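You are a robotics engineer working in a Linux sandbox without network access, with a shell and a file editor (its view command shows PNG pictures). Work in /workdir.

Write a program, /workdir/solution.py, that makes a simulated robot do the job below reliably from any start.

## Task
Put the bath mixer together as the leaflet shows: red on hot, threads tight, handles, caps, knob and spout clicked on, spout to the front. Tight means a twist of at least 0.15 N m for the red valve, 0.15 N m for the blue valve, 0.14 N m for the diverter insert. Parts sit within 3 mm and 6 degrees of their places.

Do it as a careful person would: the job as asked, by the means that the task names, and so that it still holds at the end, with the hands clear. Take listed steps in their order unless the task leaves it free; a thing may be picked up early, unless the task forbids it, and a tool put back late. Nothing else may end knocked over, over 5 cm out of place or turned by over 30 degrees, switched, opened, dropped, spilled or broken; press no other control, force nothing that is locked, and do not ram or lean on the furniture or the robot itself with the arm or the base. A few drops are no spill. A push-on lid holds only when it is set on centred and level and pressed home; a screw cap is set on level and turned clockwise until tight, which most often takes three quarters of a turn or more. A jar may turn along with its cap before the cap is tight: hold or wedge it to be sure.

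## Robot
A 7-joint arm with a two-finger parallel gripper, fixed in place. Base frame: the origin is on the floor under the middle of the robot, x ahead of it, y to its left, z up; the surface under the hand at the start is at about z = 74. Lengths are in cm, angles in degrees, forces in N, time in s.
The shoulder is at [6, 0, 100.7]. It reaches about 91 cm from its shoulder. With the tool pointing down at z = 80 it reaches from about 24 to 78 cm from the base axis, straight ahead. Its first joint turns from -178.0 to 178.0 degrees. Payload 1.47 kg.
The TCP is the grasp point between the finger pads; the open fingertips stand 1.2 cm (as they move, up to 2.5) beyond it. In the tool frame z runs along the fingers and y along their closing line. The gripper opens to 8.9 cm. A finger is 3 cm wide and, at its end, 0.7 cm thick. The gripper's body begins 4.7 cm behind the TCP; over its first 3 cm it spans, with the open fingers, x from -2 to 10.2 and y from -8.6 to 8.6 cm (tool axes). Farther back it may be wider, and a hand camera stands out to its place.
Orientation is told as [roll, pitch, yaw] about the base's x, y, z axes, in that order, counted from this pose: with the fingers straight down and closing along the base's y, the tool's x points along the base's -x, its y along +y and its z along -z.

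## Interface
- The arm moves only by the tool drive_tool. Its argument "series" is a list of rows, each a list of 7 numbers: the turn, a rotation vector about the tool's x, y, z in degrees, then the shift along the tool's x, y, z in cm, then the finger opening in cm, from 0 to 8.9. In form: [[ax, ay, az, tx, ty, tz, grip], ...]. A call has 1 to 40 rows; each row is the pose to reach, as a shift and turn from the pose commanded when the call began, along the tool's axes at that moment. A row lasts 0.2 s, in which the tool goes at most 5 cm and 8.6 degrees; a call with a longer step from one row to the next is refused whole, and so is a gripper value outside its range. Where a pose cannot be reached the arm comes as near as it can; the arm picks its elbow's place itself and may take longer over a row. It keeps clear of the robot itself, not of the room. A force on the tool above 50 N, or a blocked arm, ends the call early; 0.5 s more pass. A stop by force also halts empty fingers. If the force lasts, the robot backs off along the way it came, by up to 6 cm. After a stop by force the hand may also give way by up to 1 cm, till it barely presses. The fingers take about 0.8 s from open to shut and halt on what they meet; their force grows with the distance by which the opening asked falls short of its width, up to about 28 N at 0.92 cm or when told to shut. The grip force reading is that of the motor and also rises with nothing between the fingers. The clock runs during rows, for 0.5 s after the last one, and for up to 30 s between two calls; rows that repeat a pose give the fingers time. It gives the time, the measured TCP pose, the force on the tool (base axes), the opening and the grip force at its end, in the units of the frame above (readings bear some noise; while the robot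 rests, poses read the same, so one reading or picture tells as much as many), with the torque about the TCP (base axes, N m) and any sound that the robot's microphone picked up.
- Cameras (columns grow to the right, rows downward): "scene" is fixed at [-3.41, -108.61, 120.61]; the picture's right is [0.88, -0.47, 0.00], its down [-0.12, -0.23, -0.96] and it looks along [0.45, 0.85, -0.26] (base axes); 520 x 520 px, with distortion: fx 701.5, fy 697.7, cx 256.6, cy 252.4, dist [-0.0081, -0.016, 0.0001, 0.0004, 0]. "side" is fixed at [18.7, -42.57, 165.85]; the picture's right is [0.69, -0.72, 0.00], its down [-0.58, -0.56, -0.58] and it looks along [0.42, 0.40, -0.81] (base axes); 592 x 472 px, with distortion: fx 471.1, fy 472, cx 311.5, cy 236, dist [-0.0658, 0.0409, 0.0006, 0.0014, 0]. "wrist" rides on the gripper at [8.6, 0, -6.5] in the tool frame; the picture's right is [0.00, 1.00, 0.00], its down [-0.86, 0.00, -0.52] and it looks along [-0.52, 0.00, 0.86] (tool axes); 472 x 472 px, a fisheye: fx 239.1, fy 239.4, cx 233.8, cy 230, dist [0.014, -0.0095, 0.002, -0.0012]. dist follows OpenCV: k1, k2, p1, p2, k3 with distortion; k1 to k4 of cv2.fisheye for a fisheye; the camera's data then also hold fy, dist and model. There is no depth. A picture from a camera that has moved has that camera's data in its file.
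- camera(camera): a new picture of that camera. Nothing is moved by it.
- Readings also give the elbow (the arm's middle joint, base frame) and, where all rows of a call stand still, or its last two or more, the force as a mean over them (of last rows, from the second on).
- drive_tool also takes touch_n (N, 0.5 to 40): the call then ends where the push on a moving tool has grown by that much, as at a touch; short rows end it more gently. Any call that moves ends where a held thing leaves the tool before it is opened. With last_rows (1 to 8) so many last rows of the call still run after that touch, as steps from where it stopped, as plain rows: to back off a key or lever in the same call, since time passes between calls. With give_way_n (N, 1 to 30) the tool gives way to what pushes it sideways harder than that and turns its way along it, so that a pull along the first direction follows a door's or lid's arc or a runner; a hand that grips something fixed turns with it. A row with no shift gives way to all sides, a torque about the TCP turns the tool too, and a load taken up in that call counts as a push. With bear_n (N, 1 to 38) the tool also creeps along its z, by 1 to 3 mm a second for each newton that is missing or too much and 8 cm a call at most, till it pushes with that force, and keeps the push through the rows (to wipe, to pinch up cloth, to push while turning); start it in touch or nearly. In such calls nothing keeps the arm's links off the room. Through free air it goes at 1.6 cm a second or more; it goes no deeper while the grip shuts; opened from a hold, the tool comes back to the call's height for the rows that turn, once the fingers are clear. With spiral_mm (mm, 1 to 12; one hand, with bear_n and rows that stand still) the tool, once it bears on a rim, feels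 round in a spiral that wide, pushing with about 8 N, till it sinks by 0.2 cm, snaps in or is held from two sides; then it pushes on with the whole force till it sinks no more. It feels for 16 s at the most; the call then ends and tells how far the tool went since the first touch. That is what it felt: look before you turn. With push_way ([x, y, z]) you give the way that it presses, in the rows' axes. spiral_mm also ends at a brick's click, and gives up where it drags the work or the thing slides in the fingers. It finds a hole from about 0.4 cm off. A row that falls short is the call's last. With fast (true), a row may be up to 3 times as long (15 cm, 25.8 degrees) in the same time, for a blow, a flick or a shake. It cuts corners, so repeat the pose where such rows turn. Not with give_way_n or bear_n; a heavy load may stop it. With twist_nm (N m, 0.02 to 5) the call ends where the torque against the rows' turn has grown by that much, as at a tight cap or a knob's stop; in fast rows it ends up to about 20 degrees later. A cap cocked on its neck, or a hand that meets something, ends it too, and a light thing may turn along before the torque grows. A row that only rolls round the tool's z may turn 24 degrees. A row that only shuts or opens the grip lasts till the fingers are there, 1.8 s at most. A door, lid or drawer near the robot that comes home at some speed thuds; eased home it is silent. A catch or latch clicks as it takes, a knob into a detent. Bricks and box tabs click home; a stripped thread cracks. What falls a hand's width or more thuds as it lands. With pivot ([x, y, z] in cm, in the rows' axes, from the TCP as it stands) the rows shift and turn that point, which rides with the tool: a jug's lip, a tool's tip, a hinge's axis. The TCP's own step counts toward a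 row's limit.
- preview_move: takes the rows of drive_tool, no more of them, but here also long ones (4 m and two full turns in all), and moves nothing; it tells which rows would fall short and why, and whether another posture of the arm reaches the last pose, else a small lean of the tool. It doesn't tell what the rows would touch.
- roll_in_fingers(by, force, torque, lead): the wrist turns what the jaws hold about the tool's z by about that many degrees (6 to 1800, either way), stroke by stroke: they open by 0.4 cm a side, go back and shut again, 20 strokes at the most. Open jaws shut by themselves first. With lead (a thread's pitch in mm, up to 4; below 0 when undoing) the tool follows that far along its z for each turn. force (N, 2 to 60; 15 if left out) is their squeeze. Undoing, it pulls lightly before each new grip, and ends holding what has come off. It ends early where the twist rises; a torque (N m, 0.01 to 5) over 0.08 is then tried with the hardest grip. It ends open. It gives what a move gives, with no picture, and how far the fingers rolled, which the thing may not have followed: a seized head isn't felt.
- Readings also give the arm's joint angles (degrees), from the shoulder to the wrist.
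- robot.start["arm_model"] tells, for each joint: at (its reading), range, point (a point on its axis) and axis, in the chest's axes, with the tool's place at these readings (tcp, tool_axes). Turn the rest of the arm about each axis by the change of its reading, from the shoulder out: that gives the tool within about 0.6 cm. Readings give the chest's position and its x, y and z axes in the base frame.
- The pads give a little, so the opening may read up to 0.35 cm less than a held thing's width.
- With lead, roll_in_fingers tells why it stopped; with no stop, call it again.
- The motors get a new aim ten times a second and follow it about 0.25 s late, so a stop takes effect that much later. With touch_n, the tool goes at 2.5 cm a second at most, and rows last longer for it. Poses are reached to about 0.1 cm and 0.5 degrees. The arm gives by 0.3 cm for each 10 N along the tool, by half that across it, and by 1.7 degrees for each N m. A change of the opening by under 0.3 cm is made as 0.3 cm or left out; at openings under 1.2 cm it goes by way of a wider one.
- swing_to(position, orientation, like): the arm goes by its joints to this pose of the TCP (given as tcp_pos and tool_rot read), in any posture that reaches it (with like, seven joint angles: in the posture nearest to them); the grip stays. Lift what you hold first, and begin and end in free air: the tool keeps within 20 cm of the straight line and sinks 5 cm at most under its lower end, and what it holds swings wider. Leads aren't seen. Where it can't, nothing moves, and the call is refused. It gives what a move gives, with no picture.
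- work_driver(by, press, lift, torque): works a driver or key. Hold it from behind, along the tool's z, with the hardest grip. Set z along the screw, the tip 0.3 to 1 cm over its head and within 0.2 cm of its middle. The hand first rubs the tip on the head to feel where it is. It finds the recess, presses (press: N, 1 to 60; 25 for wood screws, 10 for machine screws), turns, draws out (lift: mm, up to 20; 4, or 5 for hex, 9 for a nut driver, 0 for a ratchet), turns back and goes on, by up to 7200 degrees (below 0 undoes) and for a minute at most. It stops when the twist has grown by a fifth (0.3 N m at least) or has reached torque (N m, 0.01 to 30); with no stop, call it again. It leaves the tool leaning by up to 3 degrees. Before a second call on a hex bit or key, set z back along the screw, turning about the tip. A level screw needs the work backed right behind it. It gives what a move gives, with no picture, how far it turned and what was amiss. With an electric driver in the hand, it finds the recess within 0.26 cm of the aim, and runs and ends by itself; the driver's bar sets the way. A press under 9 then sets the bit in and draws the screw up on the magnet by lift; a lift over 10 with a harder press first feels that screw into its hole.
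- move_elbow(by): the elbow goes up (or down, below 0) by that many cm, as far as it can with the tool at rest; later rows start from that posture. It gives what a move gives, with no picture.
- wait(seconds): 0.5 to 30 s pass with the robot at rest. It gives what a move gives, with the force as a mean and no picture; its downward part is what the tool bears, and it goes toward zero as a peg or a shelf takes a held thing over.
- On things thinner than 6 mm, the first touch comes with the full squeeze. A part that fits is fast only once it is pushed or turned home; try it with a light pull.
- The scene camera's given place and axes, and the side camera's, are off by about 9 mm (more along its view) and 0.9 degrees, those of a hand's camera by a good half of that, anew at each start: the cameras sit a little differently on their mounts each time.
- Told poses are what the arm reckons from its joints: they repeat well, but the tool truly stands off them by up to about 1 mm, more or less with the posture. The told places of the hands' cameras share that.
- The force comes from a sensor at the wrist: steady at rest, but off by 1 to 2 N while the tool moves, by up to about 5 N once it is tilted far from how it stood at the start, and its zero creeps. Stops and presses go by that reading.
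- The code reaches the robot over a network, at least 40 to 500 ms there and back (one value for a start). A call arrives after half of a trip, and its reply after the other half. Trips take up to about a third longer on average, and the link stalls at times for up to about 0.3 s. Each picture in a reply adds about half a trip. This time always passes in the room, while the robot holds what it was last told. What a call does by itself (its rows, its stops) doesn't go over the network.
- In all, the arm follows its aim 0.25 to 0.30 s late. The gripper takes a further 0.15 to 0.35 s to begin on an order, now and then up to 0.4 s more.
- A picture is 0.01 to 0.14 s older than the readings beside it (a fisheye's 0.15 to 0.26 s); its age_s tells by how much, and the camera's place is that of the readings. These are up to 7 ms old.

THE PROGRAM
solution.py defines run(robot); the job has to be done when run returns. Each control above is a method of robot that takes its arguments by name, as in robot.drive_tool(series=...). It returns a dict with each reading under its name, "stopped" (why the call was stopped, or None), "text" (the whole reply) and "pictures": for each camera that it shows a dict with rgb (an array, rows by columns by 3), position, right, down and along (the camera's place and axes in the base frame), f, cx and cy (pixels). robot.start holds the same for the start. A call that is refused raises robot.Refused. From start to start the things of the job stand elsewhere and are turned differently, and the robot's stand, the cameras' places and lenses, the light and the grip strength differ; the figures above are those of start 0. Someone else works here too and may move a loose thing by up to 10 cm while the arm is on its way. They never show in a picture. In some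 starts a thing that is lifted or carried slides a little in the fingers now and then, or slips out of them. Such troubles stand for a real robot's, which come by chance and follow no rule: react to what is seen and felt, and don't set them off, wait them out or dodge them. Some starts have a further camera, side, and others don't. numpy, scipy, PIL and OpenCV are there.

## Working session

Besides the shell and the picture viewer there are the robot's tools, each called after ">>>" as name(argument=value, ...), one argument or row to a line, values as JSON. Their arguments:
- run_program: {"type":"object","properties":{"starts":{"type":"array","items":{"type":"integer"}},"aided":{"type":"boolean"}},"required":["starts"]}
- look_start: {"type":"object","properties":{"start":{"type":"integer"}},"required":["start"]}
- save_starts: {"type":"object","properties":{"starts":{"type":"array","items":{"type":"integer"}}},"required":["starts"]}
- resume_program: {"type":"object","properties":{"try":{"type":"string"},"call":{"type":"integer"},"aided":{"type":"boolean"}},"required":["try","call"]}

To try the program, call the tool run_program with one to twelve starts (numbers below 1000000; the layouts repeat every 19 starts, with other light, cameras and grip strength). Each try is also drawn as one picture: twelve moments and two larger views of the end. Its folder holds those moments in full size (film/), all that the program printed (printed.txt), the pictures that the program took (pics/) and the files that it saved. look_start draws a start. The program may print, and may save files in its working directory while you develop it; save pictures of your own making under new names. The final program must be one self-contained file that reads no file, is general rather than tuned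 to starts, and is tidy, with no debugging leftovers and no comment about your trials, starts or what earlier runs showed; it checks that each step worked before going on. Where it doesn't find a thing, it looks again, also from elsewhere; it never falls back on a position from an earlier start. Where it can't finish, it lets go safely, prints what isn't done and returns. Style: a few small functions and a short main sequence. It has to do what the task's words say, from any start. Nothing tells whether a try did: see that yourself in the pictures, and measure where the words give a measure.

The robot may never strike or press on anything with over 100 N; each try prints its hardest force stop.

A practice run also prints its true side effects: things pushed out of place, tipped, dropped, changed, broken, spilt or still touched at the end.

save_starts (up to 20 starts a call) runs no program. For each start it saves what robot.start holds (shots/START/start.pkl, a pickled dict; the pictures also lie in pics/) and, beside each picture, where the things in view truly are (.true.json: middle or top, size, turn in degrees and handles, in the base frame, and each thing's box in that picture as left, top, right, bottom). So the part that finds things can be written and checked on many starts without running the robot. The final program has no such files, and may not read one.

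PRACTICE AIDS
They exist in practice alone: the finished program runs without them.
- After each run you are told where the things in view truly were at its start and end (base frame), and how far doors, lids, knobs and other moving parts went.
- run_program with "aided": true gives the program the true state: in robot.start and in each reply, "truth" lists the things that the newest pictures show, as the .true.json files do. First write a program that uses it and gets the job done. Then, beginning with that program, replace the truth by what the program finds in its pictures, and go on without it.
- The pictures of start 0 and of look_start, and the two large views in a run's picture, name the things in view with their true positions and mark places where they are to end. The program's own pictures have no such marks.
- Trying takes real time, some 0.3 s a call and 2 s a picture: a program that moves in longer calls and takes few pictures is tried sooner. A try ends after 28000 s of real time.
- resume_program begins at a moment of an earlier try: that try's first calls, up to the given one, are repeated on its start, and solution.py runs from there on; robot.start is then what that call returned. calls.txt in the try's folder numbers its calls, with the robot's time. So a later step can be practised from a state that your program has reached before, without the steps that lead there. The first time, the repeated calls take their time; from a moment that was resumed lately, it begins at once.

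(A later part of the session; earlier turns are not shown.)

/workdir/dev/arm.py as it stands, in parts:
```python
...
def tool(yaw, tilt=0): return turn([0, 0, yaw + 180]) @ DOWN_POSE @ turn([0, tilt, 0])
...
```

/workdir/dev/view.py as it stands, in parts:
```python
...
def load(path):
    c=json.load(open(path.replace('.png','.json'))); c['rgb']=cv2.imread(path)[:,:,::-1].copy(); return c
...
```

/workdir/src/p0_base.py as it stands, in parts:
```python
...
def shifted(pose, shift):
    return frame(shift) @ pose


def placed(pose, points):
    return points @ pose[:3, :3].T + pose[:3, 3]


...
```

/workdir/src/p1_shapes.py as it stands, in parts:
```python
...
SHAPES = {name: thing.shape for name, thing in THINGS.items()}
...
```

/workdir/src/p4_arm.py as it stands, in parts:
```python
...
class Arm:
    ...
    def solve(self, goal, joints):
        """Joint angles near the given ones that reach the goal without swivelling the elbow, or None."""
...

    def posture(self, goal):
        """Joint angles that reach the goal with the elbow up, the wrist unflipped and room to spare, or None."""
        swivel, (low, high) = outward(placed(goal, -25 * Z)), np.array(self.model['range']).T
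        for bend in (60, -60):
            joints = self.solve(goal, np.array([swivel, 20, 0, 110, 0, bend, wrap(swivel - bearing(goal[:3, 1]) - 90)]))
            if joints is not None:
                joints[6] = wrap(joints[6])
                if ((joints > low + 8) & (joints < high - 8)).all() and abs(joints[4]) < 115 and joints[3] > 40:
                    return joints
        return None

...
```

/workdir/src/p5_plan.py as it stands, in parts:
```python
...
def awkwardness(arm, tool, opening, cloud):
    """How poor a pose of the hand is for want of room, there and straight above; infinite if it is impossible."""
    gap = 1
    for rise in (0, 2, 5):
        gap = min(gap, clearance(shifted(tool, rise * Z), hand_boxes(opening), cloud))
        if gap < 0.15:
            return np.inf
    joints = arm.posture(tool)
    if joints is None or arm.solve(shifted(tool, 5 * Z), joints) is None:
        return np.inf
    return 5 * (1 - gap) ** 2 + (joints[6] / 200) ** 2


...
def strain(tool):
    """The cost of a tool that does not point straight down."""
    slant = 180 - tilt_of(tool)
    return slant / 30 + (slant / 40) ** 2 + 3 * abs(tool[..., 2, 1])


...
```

```bash
cd /workdir; cat src/p6_job.py src/debug.py; cat dev/mock.py; cat lg.sh
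```

```text
# ---------------------------------------------------------------- the job

LOOKOUTS = [(46, -28, 10, 25), (67, -33, -15, 25), (72, -11, 20, 30), (48, 0, -25, 15), (72, 11, -20, 30),
            (66, 33, 15, 25), (46, 28, -10, 25)]
HOLDER_SEAT = frame((3.8, 0, 1))


def levelled(pose):
    """The pose of a round thing, spun about its axis so that its y axis is level."""
    return pose @ spun(bearing(-pose[2, :2])) if abs(pose[2, 2]) < 0.999 else pose


class Job:
    def __init__(self, robot):
        self.arm, self.known, self.done, self.mount = Arm(robot), {}, ['mixer'], np.eye(4)
        self.load, self.origin = [], None

    def cloud(self, *without):
        clouds = [placed(pose, SHAPES[name].cloud) for name, pose in self.known.items() if name not in without]
        return np.vstack([np.zeros((0, 3)), *clouds])

    def move(self, goal):
        travel(self.arm, goal, self.cloud(), self.load if self.arm.held else [])

    def look_from(self, goal):
        self.move(goal)
        self.arm.note(self.arm.robot.wait(seconds=0.5))
        return self.arm.view()

    def tour(self):
        order = LOOKOUTS[::-1] if self.arm.pose[1, 3] > 0 else LOOKOUTS
        return [self.look_from(frame((x, y, 97)) @ pointing(outward(np.array([x, y, 0])) + yaw, lean))
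                for x, y, yaw, lean in order]

    def get_bearings(self):
        views = self.tour()
        self.mount = calibrate(views)
        mixer = find([view.develop(self.mount) for view in views], 'mixer', {})[1]
        close = [self.look_from(mixer @ frame(20 * Z) @ pointing(yaw)) for yaw in (120, 0, -120)]
        self.mount = calibrate(views + close)
        views = [view.develop(self.mount) for view in views + close]
        mixer = fit(close, SHAPES['mixer'], mixer, [.3, .3, 0, 0, 0, 1])[1]
        if DEBUG: DEBUG.say('mixer', mixer[:3, 3], bearing(mixer[:3, 0]), 'mount', self.mount[:3, 3], turn_vector(self.mount[:3, :3]))
        self.known = find_all(views, {'mixer': mixer})

    def put_down(self, tool):
        self.move(shifted(tool, 3 * Z))
        self.arm.feel(shifted(tool, -0.3 * Z))
        self.arm.jaws(self.arm.opening + RELEASE)
        self.arm.rise(5)

    def free_hand(self):
        """Lays a held part back where it came from and gets the hand up and open."""
        self.arm.rise(3)
        if self.arm.held:
            self.put_down(self.origin)
        self.arm.rise(3)
        self.arm.jaws(8.9)

    def survey(self):
        self.free_hand()
        views = [view.develop(self.mount) for view in self.tour()]
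        self.known = find_all(views, {name: self.known[name] for name in self.done})

    def seat_of(self, name, height=0):
        return shifted(self.known['mixer'] @ THINGS[name].seat, height * Z)

    def spot(self, name):
        """Corrects a thing's pose by a picture from where the hand is."""
        view, thing = self.arm.view().develop(self.mount), THINGS[name]
        swing = 3 * (thing.repeat > 0 or self.known[name][2, 2] ** 2 < 0.9)
        score, pose = fit([view], thing.shape, self.known[name], [.25, .25, 0, 0, 0, swing])
        if DEBUG: DEBUG.spotted(name, score, pose, self.known[name])
        if score < 0.25 or apart(pose, self.known[name]) > 0.8:
            raise Setback('it is not where it was seen')
        self.known[name] = pose

    def pick(self, name, way):
        """Takes a thing. Returns its pose in the tool's frame."""
        arm, self.known[name] = self.arm, way.pose
        if DEBUG: DEBUG.plan('plan', way.cost, way.pose @ way.grip, way.opening, way.goal @ way.grip)
        arm.jaws(way.opening)
        self.move(shifted(way.pose @ way.grip, 5 * Z))
        self.spot(name)
        arm.go(shifted(self.known[name] @ way.grip, 3.5 * Z))
        if not arm.feel(self.known[name] @ way.grip):
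            raise Setback('something is in the way of the fingers')
        self.spot(name)
        arm.jaws(0)
        if abs(arm.opening - way.width) > 0.4:
            raise Setback('the fingers did not get it')
        arm.held, self.origin = arm.opening, arm.pose
        shift = np.linalg.inv(arm.pose)[:3, :3] @ (self.known.pop(name) @ way.grip - arm.pose)[:3, 3]
        hold = shifted(np.linalg.inv(way.grip), shift * [1, 0, 1])
        if DEBUG: DEBUG.hold(name, hold, 'gripped')
        cloud = placed(hold, SHAPES[name].cloud)
        self.load = [(cloud.min(0), cloud.max(0))]
        arm.rise(4)
        return hold

    def set_on(self, name, hold, goal):
        """Brings the held part to its goal on the mixer and lets go."""
        arm, thing = self.arm, THINGS[name]
        tool = goal @ np.linalg.inv(hold)
        self.move(shifted(tool, (thing.entry - thing.start + 1.5) * Z))
        if DEBUG: DEBUG.hold(name, hold, 'above')
        arm.feel(shifted(tool, -0.4 * Z))
        if DEBUG: DEBUG.hold(name, hold, 'touched', goal)
        if arm.pose[2, 3] > tool[2, 3] + 0.25:
            arm.drive(np.zeros((3, 6)), bear_n=12, spiral_mm=4, push_way=(-arm.pose[2, :3]).tolist())
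            if DEBUG: DEBUG.hold(name, hold, 'spiralled', goal)
        arm.jaws(arm.opening + RELEASE)
        arm.rise(4)
        self.known[name] = goal

    def screw(self, name):
        arm, thing = self.arm, THINGS[name]
        tool = self.seat_of(name, thing.start + thing.holds[0].pose[2, 3] - .7 + finger_reach(2.6)) @ pointing(0)
        arm.jaws(4.2)
        self.move(shifted(tool, 4 * Z))
        if not arm.feel(tool):
            raise Setback('something is in the way of the fingers')
        for _ in range(3):
            arm.note(arm.robot.roll_in_fingers(by=1800, force=20, torque=0.3, lead=2))
            if arm.stopped:
                break
        if DEBUG: DEBUG.true(name)
        arm.jaws(4.2)
        arm.rise(5)

    def press(self, name):
        arm = self.arm
        top = placed(self.seat_of(name), np.array([-2.5 * (name == 'spout'), 0, SHAPES[name].cloud[:, 2].max()]))
        tool = frame(top + finger_reach(0) * Z) @ pointing(0)
        arm.jaws(0)
        self.move(shifted(tool, 2 * Z))
        arm.feel(shifted(tool, -0.8 * Z))
        if DEBUG: DEBUG.say('top', round(arm.pose[2, 3] - tool[2, 3], 2), arm.snaps)
        for force in (12, 22, 32, 40):
            if arm.snaps:
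                break
            arm.go(shifted(arm.pose, -4.5 * Z), step=0.5, touch_n=force)
            if DEBUG: DEBUG.say('press', force, round(arm.pose[2, 3] - tool[2, 3], 2), arm.snaps)
        if DEBUG: DEBUG.true(name)
        arm.rise(4)

    def way_on(self, name):
        """The best plan for taking a part straight to its seat."""
        thing, cloud, seat = THINGS[name], self.cloud(name), self.seat_of(name, THINGS[name].start)
        goals = [(0, seat @ spun(angle)) for angle in range(0, 360, thing.repeat or 15)]
        around = cloud[np.linalg.norm((cloud - seat[:3, 3])[:, :2], axis=1) > 2.8]
        return plan(self.arm, thing.shape, grips(thing, self.known[name], thing.holds, thing.low), goals, cloud, around)

    def way_aside(self, name):
        """The best plan for laying a part down again where and how it is easier to take."""
        thing, cloud, pose = THINGS[name], self.cloud(name), self.known[name]
        spots = FLOOR[(abs(np.hypot(FLOOR[..., 0], FLOOR[..., 1]) - 52) < 6) & (abs(FLOOR[..., 1]) < 36)]
        room = [cKDTree(cloud[cloud[:, 2] > TABLE + height, :2]).query(spots[:, :2])[0] for height in (0, 4)]
        spot = spots[np.argmax(np.minimum(room[0], 8) + np.minimum(room[1], 22) / 3 - np.linalg.norm(spots - pose[:3, 3], axis=1) / 30)]
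        tilts = [tilt for tilt in thing.tilts if tilt == thing.tilts[0] or 0 < tilt < tilt_of(pose) - 30]
        goals = [(6 * (tilt != thing.tilts[0]) + (tilt > 0) * abs(wrap(yaw - outward(spot))) / 30,
                  resting(thing.shape, spot, yaw, tilt) @ spun(spin))
                 for tilt in tilts for yaw in range(0, 360, 15) for spin in (0, 180)]
        return plan(self.arm, thing.shape, grips(thing, pose, [*thing.holds, *thing.grabs], -99), goals, cloud, cloud)

    def bring(self, name):
        """Gets a part onto its seat, by way of a better place on the table if need be."""
        if name not in self.known:
            raise Setback('it was not found')
        for _ in range(4):
            if THINGS[name].repeat == 0:
                self.known[name] = levelled(self.known[name])
            way = self.way_on(name)
            if way.cost < 12:
                self.arm.snaps = 0
                return self.set_on(name, self.pick(name, way), way.goal)
            way = self.way_aside(name)
            if way.grip is None:
                raise Setback('the hand cannot get at it')
            self.put_down(way.goal @ np.linalg.inv(self.pick(name, way)))
            self.known[name] = way.goal
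        raise Setback('it cannot be taken the right way round')

    def fit_part(self, name):
        self.bring(name)
        if THINGS[name].joint == 'thread':
            self.screw(name)
        elif THINGS[name].joint == 'click' and not self.arm.snaps:
            self.press(name)
        self.known[name] = self.seat_of(name)
        self.done.append(name)


STEPS = ['red valve', 'blue valve', 'insert', 'red shroud', 'blue shroud', 'red handle', 'blue handle',
         'red cap', 'blue cap', 'ring', 'knob', 'spout']


def run(robot):
    job = Job(robot)
    if DEBUG: DEBUG.job = job
    job.get_bearings()
    for name in STEPS:
        if DEBUG: DEBUG.say('=====', name)
        for attempt in range(4):
            try:
                if attempt:
                    job.survey()
                job.fit_part(name)
                break
            except (Setback, robot.Refused) as reason:
                print(f'{name}: {reason}')
                if DEBUG: DEBUG.say('!!!!', reason)
        else:
            print(f'Not done: {name} and what follows it')
            break
    job.free_hand()


import pickle, sys, os, time as _time
np.set_printoptions(precision=2, suppress=True, linewidth=200)
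NAMES = {'shroud': 'chrome shroud', 'ring': 'spout ring', 'knob': 'diverter knob', 'red cap': 'red index cap', 'blue cap': 'blue index cap', 'red handle': 'red cross handle', 'blue handle': 'blue cross handle', 'insert': 'diverter insert', 'spout': 'swan spout', 'red shroud': 'chrome shroud', 'blue shroud': 'chrome shroud'}
class Debug:
    def __init__(s):
        s.n = 0; s.calls = 0; s.t = 0; s.f = open('log.txt', 'w'); s.truth = []; s.t0 = None; s.job = None; s.seen = {}
    def say(s, *a): print('%d/%.0f' % (s.calls, s.t), *a, file=s.f, flush=True)
    def note(s, r):
        s.calls += 1; s.t = r['time']; s.last = r
        if s.t0 is None: s.t0 = s.t
        if s.calls > 1800 or s.t - s.t0 > 2600: raise SystemError('watchdog')
        st = (r['stopped'] or '')
        ex = {k: v for k, v in r.items() if k not in ('stopped', 'mean force', 'text', 'time', 'tcp_pos', 'tool_rot', 'ft_force', 'torque', 'opening', 'gripper_force', 'joint angles', 'elbow', "joints allow a turn about the tool's z of", 'chest position', 'chest axes', 'truth', 'pictures', 'arm_model', 'stops so far')}
        ex = {k: v for k, v in ex.items() if not k.startswith('stopped')}
        if ex or (st and 'as much as was asked' not in st): s.say('   reply', r['tcp_pos'], r['ft_force'], r['opening'], '' if 'as much as was asked' in st else st[:70], ex)
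        print(s.calls, s.t, r['tcp_pos'], r['tool_rot'], r['ft_force'], r['opening'], r['joint angles'], st[:60], file=open('trace.txt', 'a'))
    def camera(s, robot):
        r = robot.camera(camera='wrist'); s.truth = r.get('truth') or []; s.calls += 1
        for x in s.truth:
            k = x['name']; near = [y for y in s.seen.setdefault(k, []) if np.linalg.norm(np.subtract(y['centre'], x['centre'])) < .5]
            if not near:
                if len(s.seen[k]) > ('shroud' in k) and np.linalg.norm(np.subtract(x['centre'], s.last['tcp_pos'])) > 6.5 and x['centre'][2] < 82: s.say('   NEW PLACE', k, x['centre'], 'tilt', x['tilt'])
                s.seen[k].append(x)
        return r
    def view(s, v, **more):
        c = dict(v.picture); c.update(tcp=s.last['tcp_pos'], rpy=s.last['tool_rot'], opening=v.opening, truth=s.truth, known=dict(s.job.known), mount=s.job.mount, done=list(s.job.done), **more)
        pickle.dump(c, open('v%03d.pkl' % s.n, 'wb')); s.n += 1
    def err(s, name, pose):
        c = placed(pose, SHAPES[name].middle); T = [x for x in s.truth if x['name'] == NAMES.get(name, name)]
        if not T: return ''
        x = min(T, key=lambda x: np.linalg.norm(c - x['centre']))
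        return 'true-est %s tilt %s yaw %s' % (x['centre'] - c, x['tilt'], x['yaw'])
    def found(s, name, score, pose):
        if pose is None: s.say('found', name, None)
        else: s.say('found', name, round(score, 2), placed(pose, SHAPES[name].middle), 'tilt %.0f' % np.degrees(np.arccos(np.clip(pose[2, 2], -1, 1))), s.err(name, pose))
    def spotted(s, name, score, pose, old): s.say('spot v%d' % (s.n - 1), round(score, 2), 'moved', (pose - old)[:3, 3], s.err(name, pose))
    def hold(s, name, hold, tag, goal=None):
        a = s.job.arm; v = View(s.camera(a.robot)['pictures']['wrist'], a.pose, a.opening); s.view(v, hold=hold, name=name, tag=tag)
        s.say(tag, 'v%d' % (s.n - 1), 'o', a.opening, s.err(name, a.pose @ hold), '' if goal is None else 'from goal %s' % (a.pose @ hold - goal)[:3, 3])
    def true(s, name):
        s.camera(s.job.arm.robot); s.say('true', [(x['centre'], x['yaw'], x['tilt']) for x in s.truth if x['name'] == NAMES.get(name, name)])
    def plan(s, tag, cost, pick, opening, put):
        f = lambda p: '%s yaw %.0f lean %.0f roll %.0f' % (p[:3, 3], bearing(p[:3, 1]) + 90, np.degrees(np.arcsin(p[2, 0])), np.degrees(np.arcsin(p[2, 1])))
        s.say(tag, round(cost, 2), f(pick), 'open', round(opening, 1), '->', f(put))
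DEBUG = Debug()
from ov import *
import ov
f = lambda p: 'y%.0f l%.0f r%.0f' % (wrap(bearing(p[:3, 1]) + 90), np.degrees(np.arcsin(p[2, 0])), np.degrees(np.arcsin(p[2, 1])))
class R:
    start=pickle.load(open('/workdir/shots/3/start.pkl','rb'))
    class Refused(Exception): pass
class MockArm(Arm):
    width=0
    def swing(s,goal,joints): s.pose,s.joints=goal,joints
    def go(s,goal,step=3,**k):
        for a in np.linspace(0,1,6)[1:]:
            j=s.solve(frame(s.pose[:3,3]*(1-a)+a*goal[:3,3],goal[:3,:3]),s.joints)
            if j is None: print('      unreachable go',goal[:3,3]); break
            s.joints=j
        s.pose=goal; return True
    def jaws(s,o): s.opening=o or s.width; s.held=0
    def drive(s,*a,**k): pass
class MockJob(Job):
    def __init__(s,known):
        Job.__init__(s,R); s.arm=MockArm(R); s.known=known; s.out=[]
        s.arm.pose=frame((50,0,100))@pointing(0); s.arm.joints=s.arm.posture(s.arm.pose)
    def spot(s,name): pass
    def pick(s,name,way):
        s.arm.width=way.width; s.out.append('[%.1f w%.1f %s>%s t%.0f]'%(way.cost,way.width,f(way.pose@way.grip),f(way.goal@way.grip),tilt_of(way.goal))); return Job.pick(s,name,way)
    def screw(s,name): s.arm.jaws(4.2); s.move(s.seat_of(name,8)@pointing(0))
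def play(known,names=STEPS,quiet=True):
    job=MockJob(known)
    for name in STEPS:
        if name not in job.known: continue
        if name not in names: 
            if STEPS.index(name)<STEPS.index(names[-1]): job.known[name]=job.seat_of(name)
            continue
        t=time.time(); job.out=[]; msg=''
        try: job.fit_part(name)
        except Setback as e: msg='FAIL '+str(e); job.known[name]=job.seat_of(name); job.arm.held=0; job.arm.pose=frame((50,0,100))@pointing(0); job.arm.joints=job.arm.posture(job.arm.pose)
        if msg or len(job.out)>1 or not quiet or time.time()-t>8: print('  ',name,'%.0fs'%(time.time()-t),*job.out,msg,flush=True)
if __name__=='__main__':
    for s in map(int,sys.argv[2:]): print(s); play(pickle.load(open('W/W%d.pkl'%s,'rb')),quiet=sys.argv[1]=='q')
#!/bin/bash
# lg.sh dir [from-regex] [n]
grep -v " found \| calib " /workdir/runs/$1/log.txt | sed "s/stopped in row [0-9]*: the force on the tool changed.*tool got//; s/'stopped in row [0-9]*': '[^']*',* *//" | grep -v "reply.* {}$" | sed 's/true-est/e/; s/  */ /g' | cut -c1-200 | awk -v p="${2:-.}" 'f||$0~p{f=1;print}' | head -${3:-400}
```

```bash
cd /workdir; cat src/build.sh; cat dev/ov.py; ls dev dev/W; ls runs | tail -40; cat dev/t4.py
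```

```text
#!/bin/bash
# dev build: ./build.sh [extra.py ...]
cd /workdir/src
cat p[0-6]*.py debug.py "$@" | sed "s/View(self.robot.camera(camera='wrist')/View(DEBUG.camera(self.robot)/; s/^    if DEBUG: print(len(a)/    if DEBUG: DEBUG.say('calib', len(a)/" > ../solution.py
python3 -m pyflakes ../solution.py 2>/dev/null | head
import sys,glob,pickle,os,time
DEBUG=False
for f in sorted(glob.glob('/workdir/src/p[0-6]*.py')): exec(compile(open(f).read(),f,'exec'))
np.set_printoptions(precision=2, suppress=True, linewidth=170)
from view import save
DOWN=np.diag([-1.,1,-1])
def rund(d): return [pickle.load(open(f,'rb')) for f in sorted(glob.glob('/workdir/runs/'+d+'/v*.pkl'))]
def mk(c): return View(c,frame(c['tcp'],Rotation.from_euler('xyz',c['rpy'],degrees=True).as_matrix()@DOWN),c.get('opening',8.87))
def views(d,n=99):
    V=[mk(c) for c in rund(d)]; f='/tmp/mount_%s.npy'%d
    if not os.path.exists(f): np.save(f,calibrate(V[:n]))
    m=np.load(f); return [v.develop(m) for v in V]
def crop(v,name,pose,size=None,px=380,draw=True):
    sh=SHAPES[name] if isinstance(name,str) else name; t=placed(pose,sh.middle); eye=v.pose[:3,3]; d=unit(t-eye); size=size or np.linalg.norm(np.ptp(sh.cloud,axis=0))*1.05
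    r=np.cross(d,Z); r=unit(r) if np.linalg.norm(r)>.2 else unit(np.cross(d,X)); dn=np.cross(d,r)
    u=(np.arange(px)+.5)/px*size-size/2; P=t+u[None,:,None]*r+u[:,None,None]*dn; m=v.pixels(P)
    im=cv2.remap(v.picture['rgb'],m[...,0].astype(np.float32),m[...,1].astype(np.float32),cv2.INTER_CUBIC).copy()
    if draw:
        e=placed(np.linalg.inv(pose),eye); face=((e-sh.facets.mean(1))*sh.normals).sum(1)>0; l,rr=face[sh.sides.T]
        act=(l!=rr)|(l&rr&sh.sharp); E=placed(pose,sh.edges[act])-eye; E=E/np.maximum(E@d,.1)[...,None]*np.linalg.norm(t-eye)
        q=(np.stack([E@r,E@dn],-1)+size/2)/size*px-.5; ov=im.copy()
        cv2.polylines(ov,list((q*16).astype(np.int32)),False,(0,255,0),1,cv2.LINE_AA,4); im=cv2.addWeighted(im,.45,ov,.55,0)
    return im
def lying(c,yaw,name):
    p=frame(c)@spun(yaw)@spun(90,Y); return p@frame(-SHAPES[name].middle)
def truths(V):
    T={}
    for v in V:
        for x in v.picture.get('truth') or []: T[(x['name'],tuple(x['centre']))]=x
    return list(T.values())
S12=(0,1,2,4,5,6,7,8,9,10,11,12)
NAMES={'chrome shroud':'shroud','spout ring':'ring','diverter knob':'knob','red index cap':'red cap','blue index cap':'blue cap','red cross handle':'red handle','blue cross handle':'blue handle','diverter insert':'insert','swan spout':'spout'}
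def kind(x): return NAMES.get(x['name'],x['name'])
dev:
W
arm.py
base.py
cal0.py
e1.py
e10.py
e11.py
e12.py
e2.py
e3.py
e4.py
e5.py
e6.py
e7.py
e8.py
e9.py
ex.py
kin.py
lay.py
look1.py
look2.py
look3.py
m2.py
meas.py
mock.py
ov.py
t1.py
t10.py
t2.py
t3.py
t4.py
t5.py
t6.py
t7.py
t8.py
t9.py
truth.py
view.py
x1.py

dev/W:
W0.pkl
W1.pkl
W10.pkl
W11.pkl
W12.pkl
W13.pkl
W14.pkl
W15.pkl
W16.pkl
W17.pkl
W18.pkl
W2.pkl
W3.pkl
W4.pkl
W5.pkl
W6.pkl
W7.pkl
W8.pkl
W9.pkl
011_start3
012_start3
013_start3
014_start3
015_start3
016_start0
016_start1
016_start10
016_start11
016_start12
016_start2
016_start4
016_start5
016_start6
016_start7
016_start8
016_start9
017_start24
017_start43
017_start5
017_start62
018_start0
018_start1
018_start2
018_start5
018_start6
018_start7
019_start0
019_start10
019_start13
019_start14
019_start15
019_start16
019_start17
019_start18
019_start2
019_start3
019_start5
019_start7
020_start5
from ov import *
class R: start=pickle.load(open('/workdir/shots/3/start.pkl','rb'))
class D:
    def found(s,n,sc,p): s.sc[n]=sc
    def __getattr__(s,k): return lambda *a,**k: None
import ov
for s in map(int,sys.argv[1:]) if sys.argv[1:] else S12:
    V=views('016_start%d'%s); T=truths(V); t=time.time(); ov.DEBUG=d=D(); d.sc={}
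    W=find_all(V,{}); out='%d '%s
    for k in THINGS:
        if k not in W: out+='| %s MISSING'%k; continue
        c=placed(W[k],SHAPES[k].middle); e=[np.linalg.norm((c-x['centre'])[:2]) for x in T if kind(x)==k or kind(x)=='shroud' and 'shroud' in k]
        if k=='mixer': out+=str(W[k][:2,3])
        elif min(e)>(3.2 if k=='leaflet' else .4): out+='| %s %.2f e%.1f'%(k,d.sc[k],min(e))
    print(out,round(time.time()-t)); pickle.dump(W,open('/tmp/W%d.pkl'%s,'wb'))
```

View /workdir/start0/pics/000_side.png

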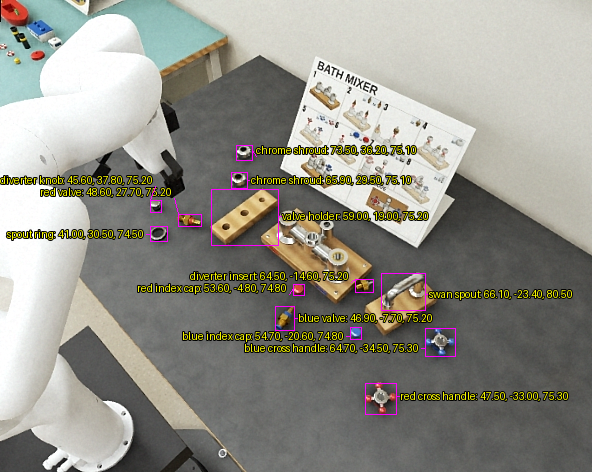

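View /workdir/start0/pics/000_scene.png

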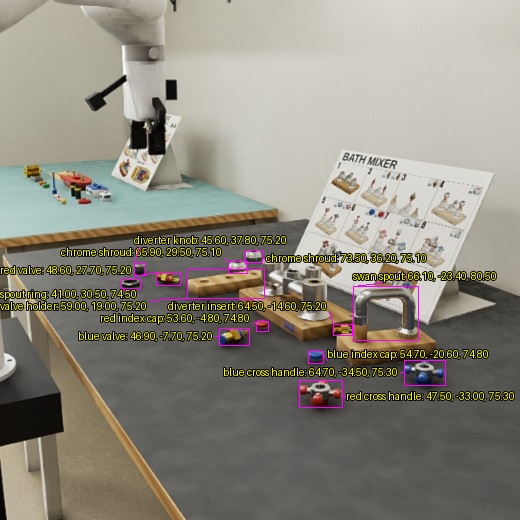

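```bash
cd /workdir/src; python3 - <<'E'
import re
def sub(f,a,b):
    s=open(f).read(); assert a in s,(f,a); open(f,'w').write(s.replace(a,b))
sub('p4_arm.py','''    def posture(self, goal):
        """Joint angles that reach the goal with the elbow up, the wrist unflipped and room to spare, or None."""''','''    def posture(self, goal, spare=3):
        """Joint angles that reach the goal with the elbow up, the wrist unflipped and degrees to spare, or None."""''')
sub('p4_arm.py','''if ((joints > low + 8) & (joints < high - 8)).all() and abs(joints[4]) < 115 and joints[3] > 40:''','''if np.r_[joints - low, high - joints, 123 - abs(joints[4]), joints[3] - 32].min() > spare:''')
sub('p5_plan.py','''    joints = arm.posture(tool)
    if joints is None or arm.solve(shifted(tool, 5 * Z), joints) is None:
        return np.inf''','''    joints, above = arm.posture(tool, 8), arm.posture(shifted(tool, 5.5 * Z), 5)
    if joints is None or above is None or abs(joints - above).max() > 60:
        return np.inf''')
sub('p5_plan.py','''    return slant / 30 + (slant / 40) ** 2 + 3 * abs(tool[..., 2, 1])''','''    return slant / 30 + (slant / 40) ** 2 + np.maximum(slant - 76, 0) / 8 + 3 * abs(tool[..., 2, 1])''')
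E
cd ../dev; export OMP_NUM_THREADS=1 OPENBLAS_NUM_THREADS=1; (python3 mock.py q 0 1 2 3 4 5 6 7 8 > /tmp/m1.txt 2>&1 &  python3 mock.py q 9 10 11 12 13 14 15 16 17 18 > /tmp/m2.txt 2>&1; wait); cat /tmp/m1.txt /tmp/m2.txt
```

```text
0
   insert 5s [8.8 w0.6 y-26 l-7 r0>y-45 l-7 r0 t90] [7.6 w2.5 y-45 l-22 r0>y-0 l67 r0 t0] 
1
2
3
   insert 4s [4.7 w1.3 y66 l0 r0>y30 l0 r0 t90] [7.6 w2.5 y30 l-22 r0>y0 l67 r0 t0] 
4
   insert 6s [13.5 w2.5 y36 l50 r-15>y30 l52 r0 t90] [7.6 w2.5 y30 l-30 r0>y0 l60 r0 t0] 
5
6
7
   ring 8s [3.2 w3.9 y135 l-15 r0>y-45 l-15 r0 t0] 
8
   blue handle 13s [10.5 w1.4 y-2 l37 r0>y-45 l38 r0 t0] [1.0 w4.7 y-90 l0 r0>y-45 l0 r0 t0] 
   ring 21s FAIL the hand cannot get at it
9
10
   red valve 3s [1.2 w2.6 y-57 l0 r0>y45 l0 r0 t90] [7.1 w2.6 y45 l-15 r0>y0 l75 r0 t0] 
/workdir/dev/mock.py:3: RuntimeWarning: invalid value encountered in arcsin
  f = lambda p: 'y%.0f l%.0f r%.0f' % (wrap(bearing(p[:3, 1]) + 90), np.degrees(np.arcsin(p[2, 0])), np.degrees(np.arcsin(p[2, 1])))
11
12
13
   red valve 5s [7.7 w1.6 y-126 l-7 r15>y30 l-7 r0 t90] [7.1 w2.6 y30 l-15 r0>y15 l75 r0 t0] 
   insert 3s FAIL the hand cannot get at it
14
   red valve 4s [0.9 w2.6 y-25 l8 r0>y45 l8 r0 t90] [7.1 w2.6 y45 l-15 r0>y15 l75 r0 t0] 
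   insert 8s [2.5 w2.5 y-60 l0 r-15>y45 l0 r0 t90] [7.6 w2.5 y45 l-30 r0>y0 l60 r0 t0] 
   ring 9s [3.3 w3.9 y45 l15 r0>y135 l15 r0 t0] 
15
16
   knob 23s [4.5 w2.4 y30 l38 r0>y15 l37 r0 t0] 
17
   insert 5s [6.9 w1.3 y-106 l15 r0>y30 l15 r0 t90] [7.6 w2.5 y30 l-22 r0>y0 l68 r0 t0] 
18
```

```bash
cd /workdir/src; grep -n "spare" p4_arm.py; grep -n "above = " p5_plan.py; cat ../dev/view.py; cd ../dev; python3 - <<'E'
from ov import *
for s in (8,13,16,7,14,0,3,17):
    W=pickle.load(open('W/W%d.pkl'%s,'rb')); m=W['mixer']
    print(s,m[:2,3],{k:tuple(np.round(placed(np.linalg.inv(m)@p,SHAPES[k].middle)[:2]).astype(int).tolist()) for k,p in W.items() if np.linalg.norm((p-m)[:2,3])<19 and k not in('mixer',)})
E
```

```text
61:    def posture(self, goal, spare=3):
62:        """Joint angles that reach the goal with the elbow up, the wrist unflipped and degrees to spare, or None."""
68:                if np.r_[joints - low, high - joints, 123 - abs(joints[4]), joints[3] - 32].min() > spare:
26:    joints, above = arm.posture(tool, 8), arm.posture(shifted(tool, 5.5 * Z), 5)
import cv2, json, numpy as np
def load(path):
    c=json.load(open(path.replace('.png','.json'))); c['rgb']=cv2.imread(path)[:,:,::-1].copy(); return c
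def project(c,P):
    P=np.asarray(P,float); d=P-np.array(c['position']); x=d@np.array(c['right']); y=d@np.array(c['down']); z=d@np.array(c['along'])
    k=c['dist']
    if c['model']=='fisheye':
        r=np.hypot(x,y)+1e-9; th=np.arctan2(r,z); t2=th*th; td=th*(1+t2*(k[0]+t2*(k[1]+t2*(k[2]+t2*k[3])))); u=x*td/r; v=y*td/r
    else:
        a=x/z;b=y/z;r2=a*a+b*b; s=1+r2*(k[0]+r2*(k[1]+r2*k[4])); u=a*s+2*k[2]*a*b+k[3]*(r2+2*a*a); v=b*s+k[2]*(r2+2*b*b)+2*k[3]*a*b
    return np.stack([u*c['f']+c['cx'], v*c['fy']+c['cy']],-1)
def plane(c,o,eu,ev,w,h,res):
    u,v=np.meshgrid((np.arange(int(w*res))+.5)/res-w/2,(np.arange(int(h*res))+.5)/res-h/2)
    P=np.array(o)+u[...,None]*np.array(eu)+v[...,None]*np.array(ev)
    m=project(c,P).astype(np.float32)
    return cv2.remap(c['rgb'],m[...,0],m[...,1],cv2.INTER_CUBIC)
def look(c,target,size,px=400):
    t=np.array(target,float); d=t-np.array(c['position']); d/=np.linalg.norm(d)
    r=-np.array(c['right']) if c['model']=='fisheye' else np.array(c['right']); r=r-d*(r@d); r/=np.linalg.norm(r); dn=np.cross(d,r)
    return plane(c,t,r,dn,size,size,px/size+1e-9)
def save(name,ims,cols=None):
    cols=cols or len(ims); h=max(i.shape[0] for i in ims); w=max(i.shape[1] for i in ims)
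    out=np.zeros((h*((len(ims)+cols-1)//cols),w*cols,3),np.uint8)
    for k,i in enumerate(ims):
        if i.ndim==2: i=np.dstack([i]*3)
        out[k//cols*h:k//cols*h+i.shape[0],k%cols*w:k%cols*w+i.shape[1]]=i
    cv2.imwrite(name,out[:,:,::-1])
import pickle,glob
def run(n):
    d=glob.glob('/workdir/runs/%03d_*'%n)[0]
    return [pickle.load(open(f,'rb')) for f in sorted(glob.glob(d+'/v*.pkl'))]
def grid(im,w,h,res,o=(0,0),step=1,sx=1,sy=1,col=(0,255,0)):
    im=im.copy(); ov=im.copy()
    for k in np.arange(np.ceil((o[0]-w/2)/step)*step,o[0]+w/2,step):
        x=int(round(((k-o[0])*sx+w/2)*res-.5)); cv2.line(ov,(x,0),(x,im.shape[0]),col,1); cv2.putText(im,'%g'%k,(x+2,12),0,.4,(255,255,0),1)
    for k in np.arange(np.ceil((o[1]-h/2)/step)*step,o[1]+h/2,step):
        y=int(round(((k-o[1])*sy+h/2)*res-.5)); cv2.line(ov,(0,y),(im.shape[1],y),col,1); cv2.putText(im,'%g'%k,(2,y-2),0,.4,(255,255,0),1)
    return cv2.addWeighted(im,.7,ov,.3,0)
def top(c,o,w,h,res,g=1):
    im=plane(c,o,[0,-1,0],[-1,0,0],w,h,res)
    return grid(im,w,h,res,(o[1],o[0]),g,-1,-1) if g else im
def side(c,o,az,w,h,res,g=1):
    e=np.array([np.sin(np.radians(az)),-np.cos(np.radians(az)),0])
    im=plane(c,o,e,[0,0,-1],w,h,res)
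    return grid(im,w,h,res,(0,o[2]),g,1,-1) if g else im
8 [ 67.02 -10.89] {'red cap': (-13, -8), 'insert': (-17, 6), 'ring': (12, -1)}
13 [62.05  4.1 ] {'spout': (6, -19), 'red valve': (9, -5), 'red cap': (-9, 5), 'insert': (9, 5), 'ring': (-17, -4)}
16 [62.14  9.12] {'red valve': (-21, 1), 'red cap': (-13, -4), 'red shroud': (-11, 6), 'blue cap': (-16, -10), 'blue shroud': (14, 12), 'insert': (10, 0)}
7 [67.08 -5.97] {'red cap': (-9, -3), 'red shroud': (-14, 4), 'blue cap': (-9, -9), 'insert': (-17, -5), 'ring': (13, 11)}
14 [62.03  8.96] {'red valve': (15, 4), 'red cap': (-9, -4), 'red shroud': (-12, 9), 'blue valve': (-16, -6), 'blue cap': (-12, -13)}
0 [62.07 -0.96] {'leaflet': (24, 6), 'red cap': (-8, -4), 'insert': (2, -14)}
3 [67.   -0.92] {'leaflet': (20, 6), 'red valve': (-11, 10), 'red cap': (-10, -4), 'blue cap': (-9, -15), 'insert': (9, 17), 'ring': (9, -11)}
17 [61.94 -0.82] {'spout holder': (2, -17), 'spout': (2, -18), 'red valve': (-11, 5), 'red cap': (-11, -2), 'blue cap': (-9, -13), 'insert': (10, 0)}
```

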